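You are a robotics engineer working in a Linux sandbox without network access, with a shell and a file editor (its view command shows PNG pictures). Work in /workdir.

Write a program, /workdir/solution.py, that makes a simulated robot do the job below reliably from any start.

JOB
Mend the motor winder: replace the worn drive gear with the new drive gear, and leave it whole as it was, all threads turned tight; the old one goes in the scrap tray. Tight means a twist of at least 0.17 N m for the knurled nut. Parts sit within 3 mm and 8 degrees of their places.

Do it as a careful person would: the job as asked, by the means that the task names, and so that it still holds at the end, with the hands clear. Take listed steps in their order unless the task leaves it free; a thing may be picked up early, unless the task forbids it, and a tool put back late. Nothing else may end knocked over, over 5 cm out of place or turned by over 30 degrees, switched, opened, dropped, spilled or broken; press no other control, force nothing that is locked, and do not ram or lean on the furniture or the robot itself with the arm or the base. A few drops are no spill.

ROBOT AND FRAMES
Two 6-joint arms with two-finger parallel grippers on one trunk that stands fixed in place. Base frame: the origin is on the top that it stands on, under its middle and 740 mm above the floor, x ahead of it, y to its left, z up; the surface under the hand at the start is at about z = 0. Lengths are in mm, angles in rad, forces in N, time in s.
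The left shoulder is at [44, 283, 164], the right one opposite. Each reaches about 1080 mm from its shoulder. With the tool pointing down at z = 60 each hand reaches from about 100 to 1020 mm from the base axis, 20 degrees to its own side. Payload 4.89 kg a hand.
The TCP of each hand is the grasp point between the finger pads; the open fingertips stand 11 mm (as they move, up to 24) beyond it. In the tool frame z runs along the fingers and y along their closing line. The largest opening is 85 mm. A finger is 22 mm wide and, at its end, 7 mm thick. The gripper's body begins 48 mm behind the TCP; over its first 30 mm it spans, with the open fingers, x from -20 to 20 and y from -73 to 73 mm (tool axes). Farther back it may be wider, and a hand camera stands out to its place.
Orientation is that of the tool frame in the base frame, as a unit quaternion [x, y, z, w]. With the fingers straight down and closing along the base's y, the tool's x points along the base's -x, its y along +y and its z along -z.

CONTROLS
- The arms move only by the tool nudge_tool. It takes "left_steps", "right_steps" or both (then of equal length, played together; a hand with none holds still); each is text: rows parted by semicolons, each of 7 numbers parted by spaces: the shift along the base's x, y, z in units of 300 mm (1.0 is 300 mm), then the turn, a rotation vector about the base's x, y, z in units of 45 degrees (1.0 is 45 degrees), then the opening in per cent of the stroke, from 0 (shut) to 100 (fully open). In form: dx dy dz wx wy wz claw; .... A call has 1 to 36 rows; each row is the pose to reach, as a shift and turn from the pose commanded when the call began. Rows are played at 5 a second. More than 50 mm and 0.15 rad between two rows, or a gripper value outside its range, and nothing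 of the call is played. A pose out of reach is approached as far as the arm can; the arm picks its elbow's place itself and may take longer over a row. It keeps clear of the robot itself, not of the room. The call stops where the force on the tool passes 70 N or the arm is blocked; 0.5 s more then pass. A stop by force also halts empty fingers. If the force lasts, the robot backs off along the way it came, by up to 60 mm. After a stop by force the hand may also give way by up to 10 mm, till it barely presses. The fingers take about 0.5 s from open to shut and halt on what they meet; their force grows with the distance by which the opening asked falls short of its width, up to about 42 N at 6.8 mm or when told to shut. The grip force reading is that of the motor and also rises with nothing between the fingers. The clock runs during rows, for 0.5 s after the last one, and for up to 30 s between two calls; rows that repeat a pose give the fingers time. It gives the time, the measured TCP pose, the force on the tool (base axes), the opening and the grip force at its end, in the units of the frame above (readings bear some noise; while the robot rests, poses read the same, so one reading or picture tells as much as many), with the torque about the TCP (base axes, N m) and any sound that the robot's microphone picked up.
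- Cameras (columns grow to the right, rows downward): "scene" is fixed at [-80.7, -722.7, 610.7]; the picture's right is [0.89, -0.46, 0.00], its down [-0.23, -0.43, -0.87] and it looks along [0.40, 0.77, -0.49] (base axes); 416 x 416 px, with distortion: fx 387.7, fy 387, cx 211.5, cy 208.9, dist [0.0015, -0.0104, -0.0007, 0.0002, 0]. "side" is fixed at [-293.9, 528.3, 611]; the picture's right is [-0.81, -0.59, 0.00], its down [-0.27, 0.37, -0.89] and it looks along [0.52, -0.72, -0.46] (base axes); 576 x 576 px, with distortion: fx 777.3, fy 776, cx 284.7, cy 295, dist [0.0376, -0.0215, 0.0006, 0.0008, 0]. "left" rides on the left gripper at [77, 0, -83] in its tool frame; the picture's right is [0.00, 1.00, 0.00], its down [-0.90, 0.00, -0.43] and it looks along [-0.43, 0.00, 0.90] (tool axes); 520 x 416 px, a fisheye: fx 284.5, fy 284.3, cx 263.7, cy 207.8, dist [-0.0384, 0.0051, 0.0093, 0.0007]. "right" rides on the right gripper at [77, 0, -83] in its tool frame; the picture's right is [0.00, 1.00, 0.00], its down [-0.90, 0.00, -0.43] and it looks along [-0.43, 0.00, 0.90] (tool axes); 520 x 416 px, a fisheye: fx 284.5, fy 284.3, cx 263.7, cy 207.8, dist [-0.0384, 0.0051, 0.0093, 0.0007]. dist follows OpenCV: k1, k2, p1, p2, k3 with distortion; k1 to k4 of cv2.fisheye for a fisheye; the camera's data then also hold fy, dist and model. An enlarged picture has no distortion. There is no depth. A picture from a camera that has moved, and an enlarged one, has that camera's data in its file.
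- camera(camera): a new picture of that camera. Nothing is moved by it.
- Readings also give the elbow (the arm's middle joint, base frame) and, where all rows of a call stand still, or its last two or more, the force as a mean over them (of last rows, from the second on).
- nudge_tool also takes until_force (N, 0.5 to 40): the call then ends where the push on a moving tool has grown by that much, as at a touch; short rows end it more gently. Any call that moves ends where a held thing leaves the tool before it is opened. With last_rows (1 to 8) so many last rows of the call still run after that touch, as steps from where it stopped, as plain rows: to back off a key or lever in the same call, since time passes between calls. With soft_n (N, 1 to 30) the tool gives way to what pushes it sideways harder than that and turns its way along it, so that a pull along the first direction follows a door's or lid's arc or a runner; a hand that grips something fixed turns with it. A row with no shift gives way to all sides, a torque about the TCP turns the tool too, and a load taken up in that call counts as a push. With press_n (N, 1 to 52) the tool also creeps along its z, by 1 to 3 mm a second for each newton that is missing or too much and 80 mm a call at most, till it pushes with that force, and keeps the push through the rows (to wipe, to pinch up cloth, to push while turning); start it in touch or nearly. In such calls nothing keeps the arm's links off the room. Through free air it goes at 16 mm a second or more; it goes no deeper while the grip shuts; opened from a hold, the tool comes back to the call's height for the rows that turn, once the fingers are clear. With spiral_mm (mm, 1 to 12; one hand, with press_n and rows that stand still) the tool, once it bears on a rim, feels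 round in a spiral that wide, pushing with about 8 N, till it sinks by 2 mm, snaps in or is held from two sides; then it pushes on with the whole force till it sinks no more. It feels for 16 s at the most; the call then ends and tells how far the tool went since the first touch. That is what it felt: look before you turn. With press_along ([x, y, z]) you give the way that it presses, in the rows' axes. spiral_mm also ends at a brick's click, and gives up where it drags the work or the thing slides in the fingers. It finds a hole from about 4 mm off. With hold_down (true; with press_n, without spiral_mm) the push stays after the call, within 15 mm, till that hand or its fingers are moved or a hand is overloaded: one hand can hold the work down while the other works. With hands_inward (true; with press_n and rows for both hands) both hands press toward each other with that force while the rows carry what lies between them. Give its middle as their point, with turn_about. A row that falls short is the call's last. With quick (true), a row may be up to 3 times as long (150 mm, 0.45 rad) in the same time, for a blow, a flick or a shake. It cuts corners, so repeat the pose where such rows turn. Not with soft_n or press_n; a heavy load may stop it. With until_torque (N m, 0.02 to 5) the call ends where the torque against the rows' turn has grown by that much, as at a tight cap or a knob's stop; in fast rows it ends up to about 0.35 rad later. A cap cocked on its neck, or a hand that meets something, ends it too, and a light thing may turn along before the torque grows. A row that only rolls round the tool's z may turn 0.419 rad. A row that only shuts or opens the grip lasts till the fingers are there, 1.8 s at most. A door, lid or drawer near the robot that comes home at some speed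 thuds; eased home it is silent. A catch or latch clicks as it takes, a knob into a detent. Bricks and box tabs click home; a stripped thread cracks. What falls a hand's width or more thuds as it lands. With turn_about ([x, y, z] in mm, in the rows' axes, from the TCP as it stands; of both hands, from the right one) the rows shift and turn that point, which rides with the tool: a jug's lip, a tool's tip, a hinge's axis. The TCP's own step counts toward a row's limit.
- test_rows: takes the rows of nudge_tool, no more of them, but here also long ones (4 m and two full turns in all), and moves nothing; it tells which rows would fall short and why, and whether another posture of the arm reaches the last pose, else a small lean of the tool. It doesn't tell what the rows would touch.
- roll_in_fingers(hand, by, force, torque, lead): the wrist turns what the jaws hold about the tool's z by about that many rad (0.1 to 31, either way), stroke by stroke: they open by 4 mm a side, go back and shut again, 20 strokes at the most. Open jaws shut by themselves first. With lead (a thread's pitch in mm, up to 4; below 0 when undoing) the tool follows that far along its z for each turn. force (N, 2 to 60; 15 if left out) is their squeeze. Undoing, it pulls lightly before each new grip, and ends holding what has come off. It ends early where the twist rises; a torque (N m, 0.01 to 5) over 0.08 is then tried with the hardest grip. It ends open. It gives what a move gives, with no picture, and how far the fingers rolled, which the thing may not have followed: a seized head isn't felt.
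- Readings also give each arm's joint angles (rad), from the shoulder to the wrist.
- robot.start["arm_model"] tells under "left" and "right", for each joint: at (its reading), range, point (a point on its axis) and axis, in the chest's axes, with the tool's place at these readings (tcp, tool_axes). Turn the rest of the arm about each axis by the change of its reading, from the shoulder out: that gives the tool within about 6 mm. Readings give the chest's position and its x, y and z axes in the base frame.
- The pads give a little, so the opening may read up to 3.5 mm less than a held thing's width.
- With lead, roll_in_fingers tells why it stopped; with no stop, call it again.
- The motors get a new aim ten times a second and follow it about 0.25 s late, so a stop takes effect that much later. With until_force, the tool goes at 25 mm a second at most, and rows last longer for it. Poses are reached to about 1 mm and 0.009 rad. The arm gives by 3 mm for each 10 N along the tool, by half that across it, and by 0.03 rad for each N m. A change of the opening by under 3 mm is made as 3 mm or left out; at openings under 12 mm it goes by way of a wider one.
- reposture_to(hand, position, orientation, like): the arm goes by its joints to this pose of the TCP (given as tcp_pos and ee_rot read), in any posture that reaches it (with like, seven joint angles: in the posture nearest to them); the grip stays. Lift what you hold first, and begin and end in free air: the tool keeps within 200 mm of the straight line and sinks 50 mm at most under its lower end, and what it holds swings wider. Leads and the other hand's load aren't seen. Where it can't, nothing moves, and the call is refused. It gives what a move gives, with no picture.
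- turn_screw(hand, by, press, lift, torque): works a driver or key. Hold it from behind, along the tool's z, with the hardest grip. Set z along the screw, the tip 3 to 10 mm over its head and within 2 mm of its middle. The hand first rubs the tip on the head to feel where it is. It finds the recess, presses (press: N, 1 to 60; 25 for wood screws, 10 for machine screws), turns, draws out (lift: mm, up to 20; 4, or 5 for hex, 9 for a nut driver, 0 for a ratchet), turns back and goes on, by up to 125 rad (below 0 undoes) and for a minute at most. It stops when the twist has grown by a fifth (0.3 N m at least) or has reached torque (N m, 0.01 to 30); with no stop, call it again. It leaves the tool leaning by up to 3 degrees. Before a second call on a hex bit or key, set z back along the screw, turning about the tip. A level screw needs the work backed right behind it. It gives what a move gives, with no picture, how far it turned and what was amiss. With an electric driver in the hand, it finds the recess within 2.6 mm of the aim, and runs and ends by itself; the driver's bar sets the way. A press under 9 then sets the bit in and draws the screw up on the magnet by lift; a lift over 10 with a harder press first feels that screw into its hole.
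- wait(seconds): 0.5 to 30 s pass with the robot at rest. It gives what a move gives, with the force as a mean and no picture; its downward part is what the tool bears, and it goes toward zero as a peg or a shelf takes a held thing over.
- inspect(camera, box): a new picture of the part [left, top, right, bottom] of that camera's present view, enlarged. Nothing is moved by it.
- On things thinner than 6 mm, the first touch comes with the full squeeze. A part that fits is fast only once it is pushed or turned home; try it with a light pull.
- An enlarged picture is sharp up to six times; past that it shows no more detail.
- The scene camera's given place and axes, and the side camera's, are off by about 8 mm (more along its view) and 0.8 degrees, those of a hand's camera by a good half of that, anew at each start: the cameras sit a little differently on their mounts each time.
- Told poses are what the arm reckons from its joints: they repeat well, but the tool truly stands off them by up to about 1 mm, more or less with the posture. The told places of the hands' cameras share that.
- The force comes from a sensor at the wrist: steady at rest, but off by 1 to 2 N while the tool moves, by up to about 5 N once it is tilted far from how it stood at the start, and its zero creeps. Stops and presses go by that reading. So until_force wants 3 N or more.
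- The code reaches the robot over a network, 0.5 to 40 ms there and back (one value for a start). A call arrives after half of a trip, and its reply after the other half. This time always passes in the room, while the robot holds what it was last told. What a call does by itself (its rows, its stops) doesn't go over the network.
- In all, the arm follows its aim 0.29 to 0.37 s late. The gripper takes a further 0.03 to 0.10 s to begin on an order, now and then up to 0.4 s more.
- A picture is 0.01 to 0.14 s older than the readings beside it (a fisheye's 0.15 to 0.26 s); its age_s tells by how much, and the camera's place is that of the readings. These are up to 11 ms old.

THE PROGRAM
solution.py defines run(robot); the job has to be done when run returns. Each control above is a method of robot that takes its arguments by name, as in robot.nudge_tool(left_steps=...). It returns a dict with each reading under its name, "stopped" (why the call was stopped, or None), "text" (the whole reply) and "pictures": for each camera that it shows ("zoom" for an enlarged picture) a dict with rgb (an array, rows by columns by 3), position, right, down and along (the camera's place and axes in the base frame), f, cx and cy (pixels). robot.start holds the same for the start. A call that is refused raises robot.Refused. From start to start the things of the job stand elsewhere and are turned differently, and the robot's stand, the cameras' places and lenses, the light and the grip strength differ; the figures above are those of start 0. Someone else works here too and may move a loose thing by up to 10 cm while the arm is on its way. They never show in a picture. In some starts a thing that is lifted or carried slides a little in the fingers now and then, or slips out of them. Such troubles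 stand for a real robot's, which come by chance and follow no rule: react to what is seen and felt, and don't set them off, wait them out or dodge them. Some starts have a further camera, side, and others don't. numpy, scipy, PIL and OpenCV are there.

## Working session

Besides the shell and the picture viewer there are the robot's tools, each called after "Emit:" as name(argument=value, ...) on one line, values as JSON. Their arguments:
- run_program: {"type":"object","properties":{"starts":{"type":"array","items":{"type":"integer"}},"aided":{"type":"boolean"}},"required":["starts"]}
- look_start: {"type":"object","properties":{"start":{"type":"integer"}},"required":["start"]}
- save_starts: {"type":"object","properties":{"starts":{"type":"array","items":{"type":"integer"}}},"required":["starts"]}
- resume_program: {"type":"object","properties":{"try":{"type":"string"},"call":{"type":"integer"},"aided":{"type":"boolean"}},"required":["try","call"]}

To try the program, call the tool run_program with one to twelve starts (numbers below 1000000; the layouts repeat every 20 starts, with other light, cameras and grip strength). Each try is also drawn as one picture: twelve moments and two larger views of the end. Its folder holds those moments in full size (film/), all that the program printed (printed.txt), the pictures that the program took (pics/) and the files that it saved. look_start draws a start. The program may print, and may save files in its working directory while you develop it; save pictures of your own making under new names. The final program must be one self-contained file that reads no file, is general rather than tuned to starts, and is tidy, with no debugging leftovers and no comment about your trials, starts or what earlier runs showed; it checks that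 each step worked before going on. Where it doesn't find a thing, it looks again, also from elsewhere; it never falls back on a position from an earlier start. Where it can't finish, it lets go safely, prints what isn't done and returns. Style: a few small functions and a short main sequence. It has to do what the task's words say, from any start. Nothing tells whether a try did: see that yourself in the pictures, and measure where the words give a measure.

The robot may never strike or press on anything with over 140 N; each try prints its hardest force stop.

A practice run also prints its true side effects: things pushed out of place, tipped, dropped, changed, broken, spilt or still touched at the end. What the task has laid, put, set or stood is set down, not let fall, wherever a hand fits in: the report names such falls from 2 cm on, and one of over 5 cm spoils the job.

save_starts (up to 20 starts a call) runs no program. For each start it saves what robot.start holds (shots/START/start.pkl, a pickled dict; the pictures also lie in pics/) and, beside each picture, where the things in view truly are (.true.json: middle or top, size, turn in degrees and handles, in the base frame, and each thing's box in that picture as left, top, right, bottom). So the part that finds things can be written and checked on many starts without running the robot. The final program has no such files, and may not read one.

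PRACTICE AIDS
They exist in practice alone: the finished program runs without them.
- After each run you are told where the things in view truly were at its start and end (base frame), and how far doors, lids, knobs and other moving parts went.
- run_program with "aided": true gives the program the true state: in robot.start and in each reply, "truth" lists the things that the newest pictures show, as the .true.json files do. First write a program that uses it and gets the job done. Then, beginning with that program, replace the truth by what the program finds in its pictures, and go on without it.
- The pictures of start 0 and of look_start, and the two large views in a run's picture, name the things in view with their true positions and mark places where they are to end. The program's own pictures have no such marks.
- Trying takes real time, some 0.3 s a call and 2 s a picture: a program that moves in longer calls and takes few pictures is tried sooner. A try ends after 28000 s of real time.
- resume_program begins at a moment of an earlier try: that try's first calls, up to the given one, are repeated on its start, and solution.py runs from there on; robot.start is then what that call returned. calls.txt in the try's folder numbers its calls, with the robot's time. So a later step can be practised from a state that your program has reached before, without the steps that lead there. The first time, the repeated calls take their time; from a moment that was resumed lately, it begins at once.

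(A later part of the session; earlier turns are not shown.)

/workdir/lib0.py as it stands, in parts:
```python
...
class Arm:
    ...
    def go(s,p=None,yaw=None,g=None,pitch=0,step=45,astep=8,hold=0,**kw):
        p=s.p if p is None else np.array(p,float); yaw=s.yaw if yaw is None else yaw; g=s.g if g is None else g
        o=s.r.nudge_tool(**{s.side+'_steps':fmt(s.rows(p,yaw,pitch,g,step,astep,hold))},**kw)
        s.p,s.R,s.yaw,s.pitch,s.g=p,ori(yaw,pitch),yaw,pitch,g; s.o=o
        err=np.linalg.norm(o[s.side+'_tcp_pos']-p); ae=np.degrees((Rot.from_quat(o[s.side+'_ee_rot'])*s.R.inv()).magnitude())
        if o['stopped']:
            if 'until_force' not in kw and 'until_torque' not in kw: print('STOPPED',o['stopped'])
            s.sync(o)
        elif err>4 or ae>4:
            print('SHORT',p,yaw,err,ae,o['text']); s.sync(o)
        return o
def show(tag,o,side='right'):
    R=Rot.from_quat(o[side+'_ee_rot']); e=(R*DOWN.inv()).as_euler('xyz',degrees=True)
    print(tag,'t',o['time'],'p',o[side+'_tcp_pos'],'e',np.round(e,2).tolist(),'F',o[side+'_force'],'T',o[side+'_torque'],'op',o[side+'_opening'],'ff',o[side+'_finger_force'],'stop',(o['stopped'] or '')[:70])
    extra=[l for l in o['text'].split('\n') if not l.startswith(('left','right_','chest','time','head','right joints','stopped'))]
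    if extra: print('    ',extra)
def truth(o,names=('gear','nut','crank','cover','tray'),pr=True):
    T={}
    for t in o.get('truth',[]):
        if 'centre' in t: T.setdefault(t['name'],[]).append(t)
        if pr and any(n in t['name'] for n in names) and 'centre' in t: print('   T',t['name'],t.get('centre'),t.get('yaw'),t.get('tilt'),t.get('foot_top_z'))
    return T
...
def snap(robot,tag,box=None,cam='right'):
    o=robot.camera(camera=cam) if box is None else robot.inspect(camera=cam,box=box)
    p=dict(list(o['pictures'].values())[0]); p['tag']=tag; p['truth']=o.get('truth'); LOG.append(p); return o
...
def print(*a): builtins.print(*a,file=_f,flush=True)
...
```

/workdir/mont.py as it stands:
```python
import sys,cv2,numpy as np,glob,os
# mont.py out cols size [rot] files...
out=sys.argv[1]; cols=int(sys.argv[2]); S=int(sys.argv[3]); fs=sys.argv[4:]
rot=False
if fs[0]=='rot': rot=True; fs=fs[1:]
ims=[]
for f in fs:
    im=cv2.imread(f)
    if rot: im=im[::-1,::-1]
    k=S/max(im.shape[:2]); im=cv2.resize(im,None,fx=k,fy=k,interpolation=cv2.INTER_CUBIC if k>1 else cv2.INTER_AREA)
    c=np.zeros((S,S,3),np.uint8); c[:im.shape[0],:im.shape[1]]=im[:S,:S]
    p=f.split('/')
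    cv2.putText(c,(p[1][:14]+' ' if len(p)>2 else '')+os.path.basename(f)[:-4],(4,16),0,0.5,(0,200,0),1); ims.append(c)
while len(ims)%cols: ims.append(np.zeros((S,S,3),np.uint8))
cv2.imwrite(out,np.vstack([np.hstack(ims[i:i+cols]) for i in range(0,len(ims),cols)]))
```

```bash
cd /workdir; cut -c1-150 runs/007_start4/log.txt | grep -v "T clamp"
```

```text
down t 22.2 p [369.7, 140.6, 24.2] e [-0.11, 0.11, -0.0] F [-0.5, -0.8, 1.3] T [0.11, -0.05, 0.01] op 20.4 ff 40.9 stop stopped in row 1 (right hand):
grip t 35.8 p [252.1, -12.3, 96.9] e [0.07, 0.09, -104.95] F [-2.0, 0.9, 1.5] T [0.0, 0.02, -0.01] op 24.1 ff 41.3 stop 
probe t 36.8 p [252.1, -12.3, 96.9] e [0.07, 0.09, -104.54] F [-0.9, -0.1, 1.0] T [0.04, -0.04, -0.04] op 24.1 ff 40.6 stop 
probe t 37.8 p [252.1, -12.3, 96.9] e [0.07, 0.09, -103.07] F [-0.6, -0.5, 0.5] T [0.06, 0.01, -0.02] op 24.1 ff 41.0 stop 
probe t 38.9 p [252.1, -12.3, 97.0] e [0.07, 0.09, -100.39] F [-0.1, -0.7, 1.3] T [0.05, 0.01, -0.04] op 24.1 ff 40.6 stop 
probe t 39.9 p [252.1, -12.3, 97.0] e [0.08, 0.09, -97.22] F [1.0, 0.2, 0.2] T [0.08, 0.21, -0.02] op 24.1 ff 40.8 stop 
probe t 40.9 p [252.1, -12.3, 97.0] e [0.16, 0.0, -92.43] F [0.5, -0.6, 0.9] T [0.06, -0.01, 0.04] op 24.1 ff 40.4 stop 
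probe t 42.0 p [252.2, -12.3, 97.0] e [0.16, -0.0, -87.0] F [-0.6, -1.7, 2.3] T [0.13, -0.1, 0.02] op 24.1 ff 40.7 stop 
probe t 43.0 p [252.2, -12.3, 97.0] e [0.16, -0.01, -80.59] F [0.5, -0.5, 0.6] T [0.06, 0.06, 0.0] op 24.1 ff 40.8 stop 
probe t 44.1 p [252.2, -12.3, 97.0] e [0.16, -0.02, -72.91] F [-0.1, -0.3, 0.6] T [0.05, -0.05, 0.0] op 24.1 ff 40.7 stop 
turned t 47.1 p [251.8, -12.3, 97.5] e [0.33, -0.16, -164.94] F [-0.5, -0.8, 2.7] T [0.24, 0.2, -0.03] op 24.1 ff 40.7 stop 
grip t 53.5 p [252.2, -12.0, 98.1] e [-0.14, -0.18, -105.11] F [-1.9, 0.1, 0.3] T [0.14, 0.04, -0.02] op 24.9 ff 40.3 stop 
turned t 57.0 p [252.3, -12.0, 98.9] e [0.02, 0.11, -164.94] F [-1.0, -0.5, 2.7] T [0.07, 0.04, -0.03] op 24.9 ff 40.8 stop 
grip t 63.2 p [252.2, -12.2, 98.4] e [-0.34, 0.12, -104.95] F [-1.3, 0.5, 0.6] T [0.13, 0.24, -0.02] op 24.1 ff 40.6 stop 
turned t 66.6 p [252.0, -12.2, 99.1] e [0.11, -0.02, -164.71] F [-0.4, -1.1, 3.2] T [0.03, 0.05, -0.03] op 24.1 ff 40.6 stop 
grip t 72.7 p [252.0, -12.3, 99.5] e [0.11, -0.23, -105.37] F [-0.1, 0.1, 1.5] T [-0.01, 0.02, -0.02] op 24.1 ff 40.6 stop 
turned t 76.2 p [251.9, -12.1, 100.3] e [-0.16, -0.33, -164.83] F [-0.2, -1.5, 2.9] T [0.08, 0.02, -0.02] op 24.1 ff 40.7 stop 
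grip t 82.3 p [251.9, -12.4, 100.1] e [0.09, -0.07, -104.95] F [0.8, -0.4, 1.1] T [0.03, 0.02, -0.01] op 24.9 ff 40.9 stop 
turned t 85.7 p [251.9, -12.3, 100.9] e [-0.02, -0.11, -164.71] F [-0.7, -0.7, 3.5] T [-0.02, -0.03, -0.03] op 24.9 ff 40.8 stop 
grip t 91.8 p [252.1, -12.0, 101.0] e [-0.07, -0.09, -105.21] F [-2.5, 0.7, 1.1] T [-0.02, 0.06, 0.0] op 24.1 ff 40.7 stop 
turned t 95.3 p [252.2, -12.3, 101.8] e [-0.02, -0.11, -164.83] F [-0.9, -1.1, 2.6] T [0.03, -0.05, -0.04] op 24.1 ff 40.5 stop 
pull t 96.3 p [252.1, -12.3, 101.8] e [-0.01, -0.11, -165.07] F [0.7, 0.4, -6.0] T [0.08, -0.01, 0.02] op 24.1 ff 41.0 stop 
grip t 103.3 p [252.1, -12.4, 101.5] e [-0.05, -0.25, -104.95] F [-1.6, 0.4, 1.3] T [-0.02, -0.02, -0.03] op 24.1 ff 41.5 stop 
turned t 106.7 p [251.9, -12.3, 102.3] e [-0.02, -0.11, -164.94] F [-0.2, -0.3, 0.1] T [0.08, -0.05, -0.03] op 24.1 ff 40.4 stop 
pull t 107.8 p [251.9, -12.3, 102.3] e [-0.01, -0.11, -165.07] F [0.3, 0.1, -5.8] T [0.09, -0.03, -0.01] op 24.1 ff 40.7 stop 
grip t 114.8 p [252.0, -12.5, 102.8] e [0.18, -0.14, -105.21] F [-1.1, 0.2, 0.5] T [0.05, 0.0, -0.01] op 24.9 ff 41.1 stop 
turned t 118.3 p [252.0, -12.4, 103.0] e [0.34, -0.04, -165.07] F [-0.1, -0.7, 0.6] T [0.09, -0.03, 0.01] op 24.9 ff 40.7 stop 
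pull t 119.3 p [252.2, -12.0, 105.1] e [0.33, -0.16, -165.3] F [-0.3, -0.3, 0.3] T [0.05, -0.05, 0.01] op 24.9 ff 40.4 stop 
   T knurled nut [252.0, 132.0, 77.0] -90.0 0 [71.0, 84.0]
   T knurled nut [252.0, -12.0, 85.0] 150.0 0 [79.0, 92.0]
down t 127.2 p [250.1, -111.1, 26.1] e [0.08, -0.08, 90.16] F [-0.5, -0.4, 1.6] T [0.04, -0.03, 0.01] op 24.9 ff 40.7 stop stopped in row 1 (right han
grip t 143.0 p [252.2, 132.5, 97.2] e [0.16, 0.02, -105.37] F [-0.1, -0.8, 0.9] T [0.04, -0.25, 0.0] op 24.1 ff 41.2 stop 
turned t 146.4 p [252.7, 132.1, 98.0] e [0.11, -0.02, -164.94] F [0.6, -4.0, 3.2] T [0.16, 0.17, -0.02] op 24.1 ff 40.9 stop 
grip t 153.4 p [252.5, 133.0, 97.5] e [-0.09, 0.07, -105.11] F [-0.5, 0.2, 1.1] T [0.02, 0.01, 0.01] op 24.9 ff 40.9 stop 
turned t 156.8 p [253.1, 132.1, 98.5] e [0.13, 0.1, -165.05] F [1.5, -3.0, 2.8] T [0.22, -0.11, -0.02] op 24.9 ff 41.0 stop 
grip t 163.4 p [252.6, 132.7, 98.3] e [-0.16, -0.02, -105.27] F [-0.1, 0.1, 1.0] T [-0.01, -0.08, 0.04] op 24.1 ff 40.8 stop 
turned t 166.8 p [252.6, 132.0, 98.8] e [0.16, 0.33, -164.83] F [2.8, -2.7, 0.1] T [0.01, -0.02, -0.03] op 24.1 ff 40.5 stop 
grip t 173.5 p [252.3, 132.9, 99.5] e [-0.07, -0.09, -105.37] F [0.6, -0.2, 1.0] T [0.01, 0.03, -0.01] op 24.1 ff 40.7 stop 
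turned t 177.0 p [253.0, 132.3, 100.5] e [0.36, 0.07, -164.83] F [2.4, -3.2, 2.6] T [-0.02, -0.13, -0.02] op 23.5 ff 41.1 stop 
grip t 183.5 p [252.5, 132.9, 100.1] e [-0.07, -0.09, -105.11] F [-0.2, 0.1, 0.6] T [-0.04, -0.07, 0.0] op 24.9 ff 41.3 stop 
turned t 187.2 p [253.0, 132.4, 101.1] e [0.14, 0.21, -164.94] F [3.4, -4.5, 3.4] T [0.01, 0.0, -0.02] op 24.9 ff 40.7 stop 
grip t 193.8 p [252.3, 133.1, 100.6] e [-0.07, -0.09, -105.21] F [0.7, -0.4, 0.8] T [0.04, 0.0, 0.02] op 24.4 ff 40.7 stop 
turned t 197.2 p [253.0, 132.2, 101.3] e [0.27, 0.31, -165.05] F [2.5, -3.3, 3.4] T [-0.01, 0.03, -0.01] op 24.4 ff 40.7 stop 
pull t 198.3 p [253.0, 132.2, 101.3] e [0.29, 0.42, -164.94] F [3.4, -1.9, -3.8] T [0.06, -0.07, 0.03] op 24.4 ff 40.6 stop 
grip t 205.4 p [252.3, 132.5, 102.0] e [0.09, -0.07, -105.11] F [-0.2, -0.5, 1.6] T [0.01, -0.25, -0.02] op 23.5 ff 40.7 stop 
turned t 208.9 p [253.0, 132.0, 102.9] e [0.14, 0.21, -165.29] F [3.0, -2.3, 2.9] T [-0.04, -0.08, -0.01] op 23.2 ff 40.6 stop 
pull t 209.9 p [253.0, 132.0, 102.9] e [0.26, 0.2, -165.18] F [4.7, -2.8, -1.8] T [0.2, 0.06, 0.01] op 23.2 ff 41.1 stop 
   T knurled nut [252.0, 132.0, 83.0] -145.0 0 [77.0, 90.0]
   T knurled nut [250.0, -111.0, 7.0] 46.0 0 [0.0, 13.0]
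STOPPED stopped in row 2 (right hand): the force on the tool passed its limit at 70 N (the readings are from after the stop); the commanded pose is no
STOPPED stopped in row 4 (right hand): the force on the tool passed its limit at 96 N (the readings are from after the stop); the commanded pose is no
STOPPED stopped in row 3 (right hand): the force on the tool passed its limit at 108 N (the readings are from after the stop); the commanded pose is n
down t 214.2 p [256.4, 129.6, 107.6] e [-5.49, -1.21, 178.68] F [-0.1, 0.6, 0.5] T [0.12, 0.09, -0.03] op 23.5 ff 41.0 stop stopped in row 1 (right ha
     ['stops so far: 3, the hardest at 108 N']
STOPPED stopped in row 3 (right hand): the force on the tool passed its limit at 74 N (the readings are from after the stop); the commanded pose is no
grip t 229.3 p [251.7, 77.9, 96.7] e [0.16, -0.16, 90.16] F [0.8, -0.4, 1.0] T [0.07, 0.04, 0.05] op 24.1 ff 40.7 stop 
     ['stops so far: 4, the hardest at 108 N']
up t 230.4 p [251.6, 77.9, 98.6] e [0.16, -0.16, 90.16] F [0.4, -2.9, -0.7] T [-0.01, -0.09, -0.01] op 24.1 ff 40.5 stop 
     ['stops so far: 4, the hardest at 108 N']
up t 231.4 p [251.5, 78.0, 102.8] e [0.16, -0.0, 90.16] F [0.3, 0.2, -3.4] T [-0.16, -0.06, -0.02] op 24.1 ff 41.2 stop 
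     ['stops so far: 4, the hardest at 108 N']
SHORT [252.  80. 115.] 90 5.318834458788883 0.6220394493858583 time: 232.4
left_tcp_pos: [443.6, 416.8, 381.5]
left_ee_rot: [0.001, 1.0, -0.001, -0.001]
left_force: [-0.3, -0.8, 0.3]
left_torque: [0.1, -0.06, 0.0]
left_opening: 85.1
left_finger_force: 0.1
left_joint angles: [-0.349, -0.307, 0.0, 1.738, 1.429, 1.571, -0.351]
left_elbow: [-58.0, 369.9, 569.0]
right_tcp_pos: [251.5, 79.0, 109.8]
right_ee_rot: [0.708, -0.707, 0.002, 0.005]
right_force: [1.1, 2.0, -11.1]
right_torque: [-0.35, -0.06, -0.07]
right_opening: 24.1
right_finger_force: 40.9
right_joint angles: [0.953, 0.234, 0.0, 1.946, 2.171, 1.574, -0.62]
right_elbow: [110.9, -335.1, 577.1]
right joints allow a turn about the tool's z of: [3.665, -2.443]
chest position: [0.1, 0.1, 163.8]
chest axes: [[1.0, 0.0, -0.0001], [0.0, 1.0, 0.0], [0.0001, 0.0, 1.0]]
stops so far: 4, the hardest at 108 N
up t 232.4 p [251.5, 79.0, 109.8] e [0.24, 0.57, 90.08] F [1.1, 2.0, -11.1] T [-0.35, -0.06, -0.07] op 24.1 ff 40.9 stop 
     ['stops so far: 4, the hardest at 108 N']
SHORT [252.  80. 135.] 90.08218693481717 10.403845442911962 0.8464055635836184 time: 233.5
left_tcp_pos: [443.7, 416.9, 381.3]
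left_ee_rot: [0.001, 1.0, -0.001, -0.001]
left_force: [-0.1, -0.8, 0.0]
left_torque: [0.12, -0.02, 0.01]
left_opening: 85.1
left_finger_force: 0.0
left_joint angles: [-0.349, -0.307, 0.0, 1.738, 1.429, 1.571, -0.351]
left_elbow: [-58.0, 369.9, 569.0]
right_tcp_pos: [250.6, 83.2, 125.2]
right_ee_rot: [-0.706, 0.708, 0.005, 0.005]
right_force: [3.3, 21.3, -38.1]
right_torque: [0.21, -0.13, -0.13]
right_opening: 24.1
right_finger_force: 40.7
right_joint angles: [0.955, 0.211, 0.0, 1.936, 2.159, 1.564, -0.616]
right_elbow: [106.1, -342.9, 580.0]
right joints allow a turn about the tool's z of: [3.665, -2.443]
chest position: [0.1, 0.1, 163.8]
chest axes: [[1.0, 0.0, -0.0003], [0.0, 1.0, -0.0002], [0.0003, 0.0002, 1.0]]
stops so far: 4, the hardest at 108 N
up t 233.5 p [250.6, 83.2, 125.2] e [0.0, -0.81, 89.84] F [3.3, 21.3, -38.1] T [0.21, -0.13, -0.13] op 24.1 ff 40.7 stop 
     ['stops so far: 4, the hardest at 108 N']
   T double gear [252.0, 70.0, 56.0] -90.0 0 [47.0, 64.0]
   T new drive gear [362.0, 8.0, 22.0] 39.0 0 [0.0, 43.0]
   T winder cover [250.0, 69.0, 107.0] -91.0 24 [65.0, 149.0]
   T winder crank [365.0, 141.0, 16.0] -180.0 0 [0.0, 32.0]
   T knurled nut [252.0, 132.0, 83.0] 176.0 0 [77.0, 90.0]
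   T knurled nut [250.0, -111.0, 7.0] 46.0 0 [0.0, 13.0]
   T worn drive gear [252.0, 38.0, 77.0] -90.0 0 [55.0, 98.0]
   T scrap tray [290.0, 279.0, 15.0] -155.0 0 [0.0, 30.0]
STOPPED stopped in row 1 (right hand): the held thing left the tool; the commanded pose is now the measured one
down t 238.6 p [149.9, 59.9, 24.1] e [0.24, -0.08, 89.84] F [0.2, 0.1, 1.6] T [0.0, 0.02, 0.01] op 0.0 ff 33.4 stop stopped in row 1 (right hand): the
     ['stops so far: 4, the hardest at 108 N']
grip t 251.8 p [251.8, 38.2, 97.3] e [-0.34, 0.0, 0.11] F [0.2, -0.3, 1.4] T [0.03, 0.04, 0.0] op 14.0 ff 41.1 stop 
     ['stops so far: 4, the hardest at 108 N']
up t 252.8 p [251.7, 38.3, 99.7] e [-0.46, 0.0, 0.11] F [0.4, -0.1, -0.4] T [0.0, 0.06, 0.0] op 14.0 ff 40.5 stop 
     ['stops so far: 4, the hardest at 108 N']
up t 253.8 p [251.7, 38.1, 104.6] e [-0.46, 0.0, 0.11] F [0.4, -0.1, -1.6] T [0.0, 0.06, -0.01] op 14.0 ff 41.1 stop 
     ['stops so far: 4, the hardest at 108 N']
up t 254.9 p [251.6, 38.5, 114.5] e [-0.34, 0.0, 0.11] F [0.2, 2.1, -1.8] T [0.04, -0.01, -0.01] op 14.0 ff 40.6 stop 
     ['stops so far: 4, the hardest at 108 N']
SHORT [252.  38. 135.] 0 8.637708029332778 0.7063808636826615 time: 255.9
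left_tcp_pos: [443.7, 416.9, 381.4]
left_ee_rot: [0.001, 1.0, -0.001, -0.001]
left_force: [0.0, -1.0, 0.0]
left_torque: [0.14, -0.01, 0.01]
left_opening: 85.1
left_finger_force: 0.0
left_joint angles: [-0.349, -0.307, 0.0, 1.738, 1.429, 1.571, -0.351]
left_elbow: [-58.0, 369.9, 569.1]
right_tcp_pos: [250.6, 42.4, 127.7]
right_ee_rot: [-0.001, 1.0, -0.006, -0.001]
right_force: [1.0, 21.4, -20.3]
right_torque: [-0.3, -0.02, -0.06]
right_opening: 14.8
right_finger_force: 40.5
right_joint angles: [0.911, 0.134, 0.0, 2.016, 2.14, 1.578, 0.909]
right_elbow: [89.0, -370.8, 585.1]
right joints allow a turn about the tool's z of: [2.094, -3.84]
chest position: [0.1, 0.1, 163.8]
chest axes: [[1.0, 0.0, -0.0002], [0.0, 1.0, -0.0001], [0.0002, 0.0001, 1.0]]
stops so far: 4, the hardest at 108 N
up t 255.9 p [250.6, 42.4, 127.7] e [-0.69, 0.12, 0.11] F [1.0, 21.4, -20.3] T [-0.3, -0.02, -0.06] op 14.8 ff 40.5 stop 
     ['stops so far: 4, the hardest at 108 N']
   T double gear [252.0, 70.0, 56.0] -90.0 0 [47.0, 64.0]
   T new drive gear [362.0, 8.0, 22.0] 39.0 0 [0.0, 43.0]
   T winder cover [251.0, 64.0, 99.0] -91.0 16 [67.0, 130.0]
   T winder crank [365.0, 141.0, 16.0] -180.0 0 [0.0, 32.0]
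   T knurled nut [252.0, 132.0, 83.0] 175.0 0 [77.0, 90.0]
   T knurled nut [250.0, -111.0, 7.0] 46.0 0 [0.0, 13.0]
   T worn drive gear [251.0, 42.0, 106.0] -92.0 8 [81.0, 131.0]
   T scrap tray [290.0, 279.0, 15.0] -155.0 0 [0.0, 30.0]
STOPPED stopped in row 1 (right hand): the held thing left the tool; the commanded pose is now the measured one
down t 261.5 p [290.2, 279.4, 36.2] e [-0.23, 0.23, 0.11] F [0.3, -0.2, 0.7] T [0.03, 0.05, 0.02] op 0.0 ff 32.9 stop 
     ['stops so far: 4, the hardest at 108 N']
```

```bash
cd /workdir; grep -n -E "^(1[01][0-9]|9[0-9]) " runs/007_start4/calls.txt | awk '$2>203 && $2<213'
python3 - <<'E'
s=open('lib0.py').read()
s=s.replace("print('SHORT',p,yaw,err,ae,o['text'])","print('SHORT',p,yaw,round(err,1),round(ae,1))").replace("'right joints','stopped'","'right joints','stopped','stops so'").replace("[:70])","[28:70])")
open('lib0.py','w').write(s)
E
cat > ex1.py <<'E'
Z=[160,160,360,360]; W=[125,60,395,330]
def put(robot,a,x,y,z0,yaw=None,zt=160,g=50):
    a.go([a.p[0],a.p[1],zt]); a.go([x,y,zt],yaw); a.go([x,y,z0+8])
    show('down',a.go([x,y,z0-10],until_force=4))
    a.go(g=g,hold=2); a.go([x,y,z0+50],hold=1); snap(robot,'put',W)
    y0=a.yaw; a.go(yaw=y0+(90 if y0<80 else -90),astep=23,hold=1); snap(robot,'put2',W); a.go([x,y,zt])
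def lift(a,z):
    for zz in (a.p[2]+4,a.p[2]+12,z):
        o=a.go([a.p[0],a.p[1],zz],hold=1); show('up',o)
        if o['right_force'][2]<-8: raise RuntimeError('stuck')
def insert(a,z0,z1):
    a.go([a.p[0],a.p[1],z0],hold=1); o=a.go([a.p[0],a.p[1],z1],until_force=5,step=1.5); show('insert',o)
def run(robot):
    a=Arm(robot,'right'); x,y=252.6,132.4
    for i in range(3):
        a.go([x,y,103],g=42,hold=1); a.go(yaw=-105,astep=23); a.go(g=0,hold=2); o=a.go(yaw=195,astep=23); z=o['right_tcp_pos'][2]
        o=a.go([x,y,z+5],hold=1); show('pull',o)
        if o['right_tcp_pos'][2]>z+3.5: break
    lift(a,150); put(robot,a,340,-90,26,0)
    a.go([252,60,150],0,hold=1); snap(robot,'nonuts',W)
    a.go([252,80,150],90,g=50,hold=1); snap(robot,'nonuts',W)
    a.go([252.3,78,97],hold=1); snap(robot,'covergrip',W); show('grip',a.go(g=0,hold=2))
    lift(a,135)
    truth(snap(robot,'coverheld',[110,60,410,360]),('cover','gear'))
    put(robot,a,150,60,31,90)
    a.go([252,38,150],0,g=40,hold=1); snap(robot,'nocover',W); a.go([252,38,97]); show('grip',a.go(g=0,hold=2))
    lift(a,135)
    truth(snap(robot,'gearheld',Z),('gear',))
    put(robot,a,290,279,46,0)
    a.go([252,50,160],g=100)
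    for yaw in (180,90,0):
        a.go([252,50,140],yaw,hold=1); snap(robot,'empty',W)
    a.go([225,50,125],0,pitch=-35,hold=1); snap(robot,'empty',W); snap(robot,'emptyz',[190,130,330,270])
    a.go([252,50,160],0)
    a.go([362,8,160],39,g=40); a.go([362,8,90],hold=1); snap(robot,'newgear',Z); a.go([362,8,42]); show('grip',a.go(g=0,hold=2)); lift(a,160)
    a.go([252,38,160],0); a.go([252,38,135],hold=1); truth(snap(robot,'newheld',Z),('gear',))
    insert(a,128,92); truth(snap(robot,'newin',Z),('gear',))
E
cat lib0.py ex1.py > solution.py
```

```text
110:110 204.0 s nudge_tool
111:111 205.4 s nudge_tool
112:112 208.9 s nudge_tool
113:113 209.9 s nudge_tool
114:114 210.0 s inspect
115:115 211.0 s nudge_tool
116:116 212.2 s nudge_tool
```

Emit:
resume_program(try="007_start4", call=112, aided=true)

```text
start 4: the program ran to its end; ended at 331 s after 92 calls; force stops 0; side effects: winder gear is still touched; picture: runs/008_start4/film.png
truly, at the start (base frame, mm): double gear middle [252.0, 70.0, 56.0], turned -90.0 degrees; new drive gear middle [362.0, 8.0, 22.0], turned 39.0 degrees; winder cover middle [252.0, 60.0, 76.0], turned -90.0 degrees; winder crank middle [247.0, 38.0, 104.0], turned 180.0 degrees; knurled nut middle [252.0, 132.0, 77.0], turned -90.0 degrees; knurled nut middle [252.0, -12.0, 77.0], turned -90.0 degrees; worn drive gear middle [252.0, 38.0, 77.0], turned -90.0 degrees; scrap tray top [290.0, 279.0, 4.0], turned -155.0 degrees; winder leaflet middle [581.0, 66.0, 133.0], turned -87.0 degrees; clamp bar middle [457.0, -265.0, 16.0], turned 0.0 degrees; scrap tray middle [290.0, 279.0, 15.0], turned -155.0 degrees; winding hook middle [252.0, 102.0, 38.0], turned to 0.0 degrees (shut 0.0, open 360.0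); clamp bar middle [407.0, -265.0, 16.0], turned 0.0 degrees
truly, at the end (base frame, mm): double gear middle [252.0, 70.0, 56.0], turned -90.0 degrees; new drive gear middle [252.0, 38.0, 77.0], turned 0.0 degrees; winder cover middle [150.0, 42.0, 10.0], turned -90.0 degrees; winder crank middle [365.0, 141.0, 16.0], turned -180.0 degrees; knurled nut middle [340.0, -90.0, 7.0], turned -160.0 degrees; knurled nut middle [250.0, -111.0, 7.0], turned 46.0 degrees; worn drive gear middle [296.0, 285.0, 26.0], turned -98.0 degrees; scrap tray top [290.0, 279.0, 4.0], turned -155.0 degrees; winding hook middle [252.0, 102.0, 38.0], turned to 0.0 degrees (shut 0.0, open 360.0); scrap tray middle [290.0, 279.0, 15.0], turned -155.0 degrees; wing rib middle [292.0, -228.0, 18.0], turned -90.0 degrees; root rib middle [292.0, -255.0, 18.0], turned -90.0 degrees; winder leaflet middle [581.0, 66.0, 133.0], turned -87.0 degrees; wing rib middle [292.0, -282.0, 18.0], turned -90.0 degrees; clamp bar middle [407.0, -265.0, 16.0], turned 0.0 degrees; root rib middle [292.0, -309.0, 18.0], turned -90.0 degrees
truly, parts that move: winding hook turns from 0 (shut) to 360 (open) degrees: 0 at the start, 0 to 0 on the way, 0 at the end
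```

```bash
cd /workdir; cut -c1-170 runs/008_start4/log.txt; ls runs/008_start4/pics/*.png | xargs -n1 basename | tr '\n' ' '; ls runs/007_start4/pics/*.png | xargs -n1 basename | tr '\n' ' '
```

```text
pull t 219.7 p [252.6, 132.6, 104.2] e [0.0, 0.0, -164.6] F [3.0, -2.0, -0.4] T [-0.02, -0.01, 0.01] op 24.9 ff 40.2 stop 
pull t 230.1 p [252.4, 132.8, 104.4] e [0.11, -0.02, -164.71] F [2.9, -2.5, -0.4] T [-0.01, -0.04, 0.0] op 24.4 ff 40.8 stop 
pull t 240.5 p [252.5, 132.6, 104.1] e [0.21, -0.14, -164.71] F [2.7, -2.3, -1.0] T [0.01, -0.05, 0.01] op 23.5 ff 40.9 stop 
up t 241.5 p [251.9, 133.2, 108.9] e [-0.03, -0.23, -164.94] F [0.2, -0.3, 0.2] T [0.05, 0.02, -0.01] op 23.5 ff 40.1 stop 
up t 242.6 p [252.0, 133.3, 117.1] e [-0.03, -0.23, -165.05] F [0.1, -0.1, -0.1] T [0.01, 0.01, 0.0] op 23.5 ff 40.4 stop 
up t 243.6 p [251.7, 133.0, 148.6] e [0.08, -0.24, -165.05] F [0.2, 0.4, -0.1] T [-0.05, 0.04, 0.0] op 23.5 ff 40.2 stop 
down t 252.6 p [339.5, -89.7, 24.0] e [-0.34, 0.0, 0.23] F [0.2, -0.6, 1.5] T [0.08, 0.06, 0.03] op 23.5 ff 41.0 stop ): the force on the tool changed by as muc
grip t 267.2 p [251.7, 78.0, 97.5] e [0.24, -0.08, 89.84] F [0.0, 0.0, 1.0] T [0.03, 0.02, 0.03] op 24.1 ff 40.5 stop 
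up t 268.2 p [251.6, 78.2, 101.0] e [0.24, -0.08, 89.68] F [-0.2, 0.2, -0.8] T [-0.04, -0.01, -0.01] op 24.1 ff 41.1 stop 
up t 269.3 p [251.6, 78.1, 109.1] e [0.24, -0.08, 89.68] F [0.4, -0.1, -0.6] T [0.02, 0.07, -0.02] op 24.1 ff 40.4 stop 
up t 270.3 p [251.7, 77.9, 135.3] e [0.24, -0.08, 89.68] F [0.1, 0.4, -0.5] T [-0.05, 0.01, -0.01] op 24.1 ff 40.7 stop 
   T double gear [252.0, 70.0, 56.0] -90.0 0 [47.0, 64.0]
   T new drive gear [362.0, 8.0, 22.0] 39.0 0 [0.0, 43.0]
   T winder cover [252.0, 60.0, 113.0] -90.0 0 [104.0, 123.0]
   T worn drive gear [252.0, 38.0, 77.0] -90.0 0 [55.0, 98.0]
down t 274.9 p [149.9, 60.4, 31.3] e [0.16, -0.16, 89.68] F [0.2, -0.3, 2.9] T [-0.11, 0.0, 0.04] op 24.1 ff 41.4 stop ): the force on the tool changed by as muc
grip t 284.2 p [252.0, 37.8, 97.0] e [0.11, -0.34, -0.0] F [0.8, -1.1, 1.0] T [0.08, 0.0, 0.03] op 14.0 ff 41.0 stop 
up t 285.2 p [252.1, 37.9, 100.7] e [0.11, -0.23, -0.0] F [0.5, 0.2, 0.0] T [-0.03, 0.04, 0.01] op 14.0 ff 40.6 stop 
up t 286.2 p [252.2, 37.8, 109.3] e [0.11, -0.23, -0.0] F [0.0, 0.0, -0.2] T [-0.01, 0.0, 0.0] op 14.0 ff 40.9 stop 
up t 287.3 p [252.1, 37.6, 134.8] e [0.11, -0.23, -0.0] F [0.3, -0.4, -0.1] T [0.06, 0.04, 0.01] op 14.0 ff 40.7 stop 
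   T double gear [252.0, 70.0, 56.0] -90.0 0 [47.0, 64.0]
   T new drive gear [362.0, 8.0, 22.0] 39.0 0 [0.0, 43.0]
   T worn drive gear [252.0, 38.0, 114.0] -90.0 0 [93.0, 136.0]
SHORT [290. 279.  36.] 0 20.2 0.3
down t 292.1 p [289.8, 279.1, 56.2] e [0.11, -0.23, -0.0] F [0.2, -0.4, 0.2] T [0.05, 0.03, 0.03] op 14.0 ff 40.8 stop 
     ['right hand out of reach, approached as far as the arm can: row 1 (row 1: the arm would meet the other arm; short by 17.0 mm and 0.0 rad)']
grip t 317.9 p [361.6, 7.6, 41.4] e [0.08, 0.22, 39.26] F [0.0, -0.2, 0.5] T [0.03, -0.03, 0.02] op 14.0 ff 40.8 stop 
up t 318.9 p [361.6, 7.7, 45.3] e [0.08, 0.22, 39.26] F [0.3, -0.2, -0.1] T [0.03, 0.04, 0.01] op 14.0 ff 41.1 stop 
up t 319.9 p [361.8, 7.5, 53.7] e [0.08, 0.22, 39.26] F [-0.2, 0.1, -0.3] T [-0.03, -0.01, -0.01] op 14.0 ff 41.2 stop 
up t 321.4 p [362.1, 7.5, 159.7] e [0.08, 0.22, 39.26] F [0.3, -0.4, -0.5] T [0.07, 0.05, 0.0] op 14.0 ff 40.9 stop 
   T double gear [252.0, 70.0, 56.0] -90.0 0 [47.0, 64.0]
   T new drive gear [253.0, 38.0, 115.0] 0.0 0 [93.0, 136.0]
   T worn drive gear [296.0, 285.0, 26.0] -98.0 0 [4.0, 47.0]
insert t 330.5 p [251.7, 38.1, 96.7] e [0.12, 0.23, 0.23] F [-0.3, -0.5, 1.3] T [0.05, 0.01, 0.03] op 14.0 ff 40.6 stop d): the force on the tool changed by as mu
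   T double gear [252.0, 70.0, 56.0] -90.0 0 [47.0, 64.0]
   T new drive gear [252.0, 38.0, 77.0] 0.0 0 [55.0, 98.0]
   T worn drive gear [296.0, 285.0, 26.0] -98.0 0 [4.0, 47.0]
170_zoom.png 172_zoom.png 175_zoom.png 178_zoom.png 180_zoom.png 185_zoom.png 192_zoom.png 195_zoom.png 198_zoom.png 204_zoom.png 212_zoom.png 214_zoom.png 218_zoom.png 220_zoom.png 222_zoom.png 225_zoom.png 226_zoom.png 230_zoom.png 238_zoom.png 242_zoom.png 000_left.png 000_right.png 000_scene.png 000_side.png 003_zoom.png 006_zoom.png 008_zoom.png 010_zoom.png 017_zoom.png 025_zoom.png 027_zoom.png 089_zoom.png 091_zoom.png 099_zoom.png 102_zoom.png 143_zoom.png 150_zoom.png 152_zoom.png 156_zoom.png 158_zoom.png 160_zoom.png 167_zoom.png 174_zoom.png 176_zoom.png 180_zoom.png 187_zoom.png 195_zoom.png 197_zoom.png 
```

```bash
cd /workdir; P=runs/008_start4/pics; python3 mont.py m1.png 4 480 $P/{180,192,195,198,204,212,218,220,225,226,238,242}_zoom.png
```

```text
(no output)
```

View /workdir/m1.png

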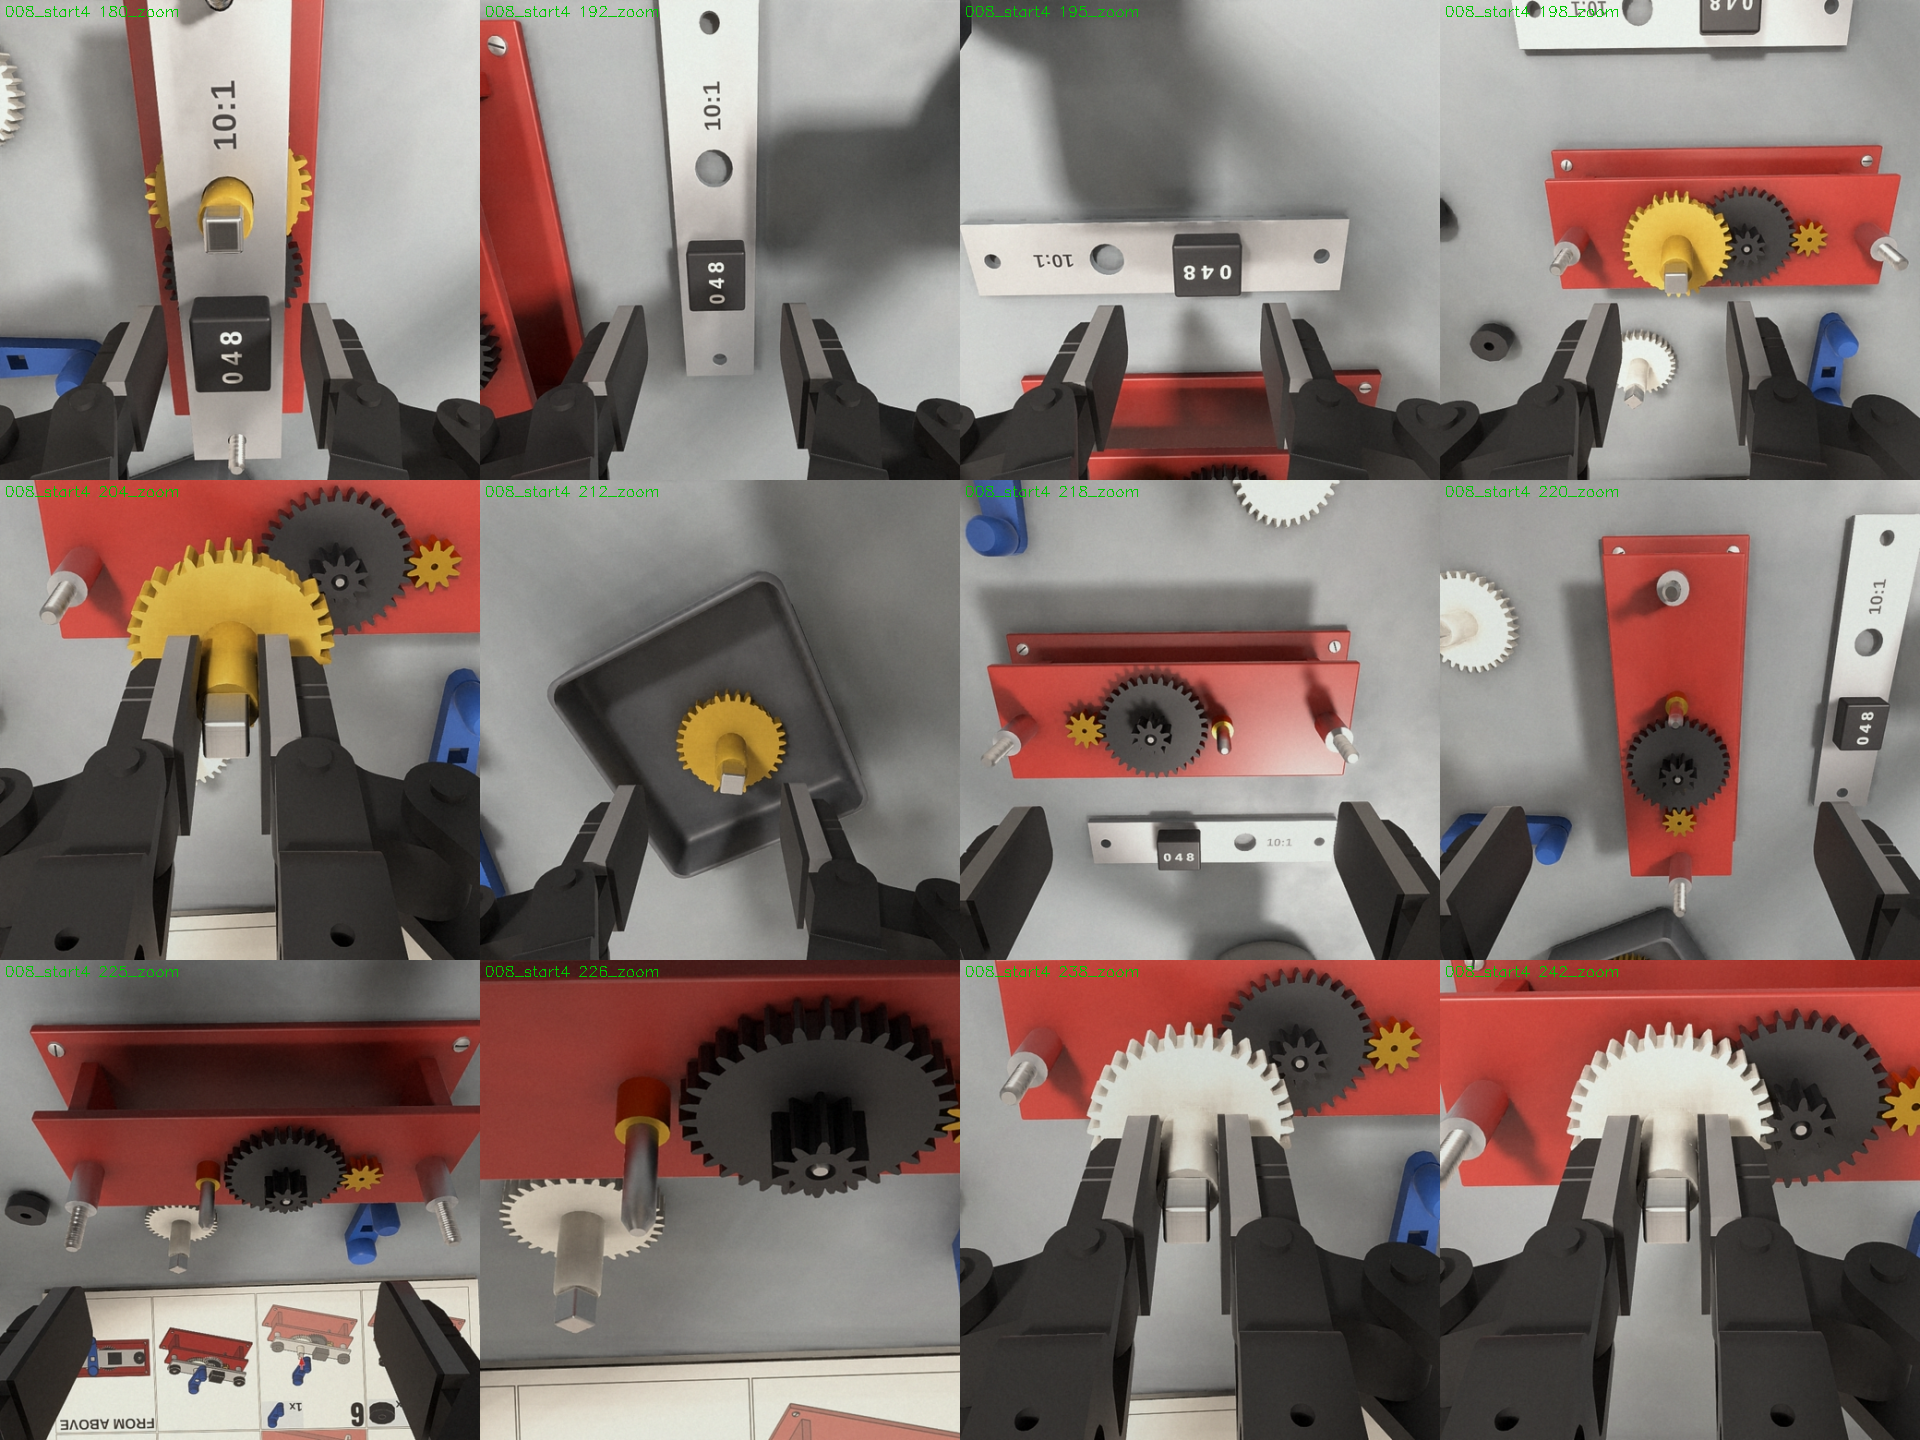

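```bash
cd /workdir; cat > dev.py <<'E'
import numpy as np, cv2, json, glob, pickle
from scipy.spatial.transform import Rotation as Rot
from scipy.optimize import least_squares
def load(f):
    p=json.load(open(f[:-4]+'.json')); p={k:(np.array(v) if isinstance(v,list) else v) for k,v in p.items()}
    p['rgb']=cv2.imread(f)[...,::-1].copy(); p['file']=f; return p
def cam(p,m):
    A=np.array([p['right'],p['down'],p['along']]); return Rot.from_rotvec(m[3:]).as_matrix()@A, p['position']+m[:3]@A
def proj(p,m,P):
    A,e=cam(p,m); c=(np.atleast_2d(P)-e)@A.T; return p['f']*c[:,:2]/c[:,2:]+[p['cx'],p['cy']]
def back(p,m,uv,z):
    A,e=cam(p,m); uv=np.atleast_2d(uv); d=np.c_[(uv-[p['cx'],p['cy']])/p['f'],np.ones(len(uv))]@A; return e+d*((z-e[2])/d[:,2])[:,None]
def ortho(p,m,c,z,half,res):
    xs=np.arange(half[0],-half[0]-1e-6,-res)+c[0]; ys=np.arange(half[1],-half[1]-1e-6,-res)+c[1]
    X,Y=np.meshgrid(xs,ys,indexing='ij'); uv=proj(p,m,np.c_[X.ravel(),Y.ravel(),np.full(X.size,z)]).reshape(*X.shape,2).astype(np.float32)
    return cv2.remap(p['rgb'],uv[...,0],uv[...,1],cv2.INTER_CUBIC)
E
python3 - <<'E'
from dev import *
P='runs/008_start4/pics/%s_zoom.png'
ims=[]
for n in ('218','220','222','225'):
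    p=load(P%n); im=cv2.resize(p['rgb'],None,fx=2,fy=2,interpolation=cv2.INTER_CUBIC); ims.append(im); print(n,p['f'],p['cx'],p['cy'],p['position'])
cv2.imwrite('m1.png',np.vstack([np.hstack(ims[:2]),np.hstack(ims[2:])])[...,::-1])
E
```

```text
218 443.0 268.4 289.3 [329.   50.2 222. ]
220 443.0 268.4 289.3 [251.2 -28.2 221.9]
222 443.0 268.4 289.3 [173.4  49.5 221.9]
225 443.0 268.4 289.3 [113.2  49.3 148. ]
```

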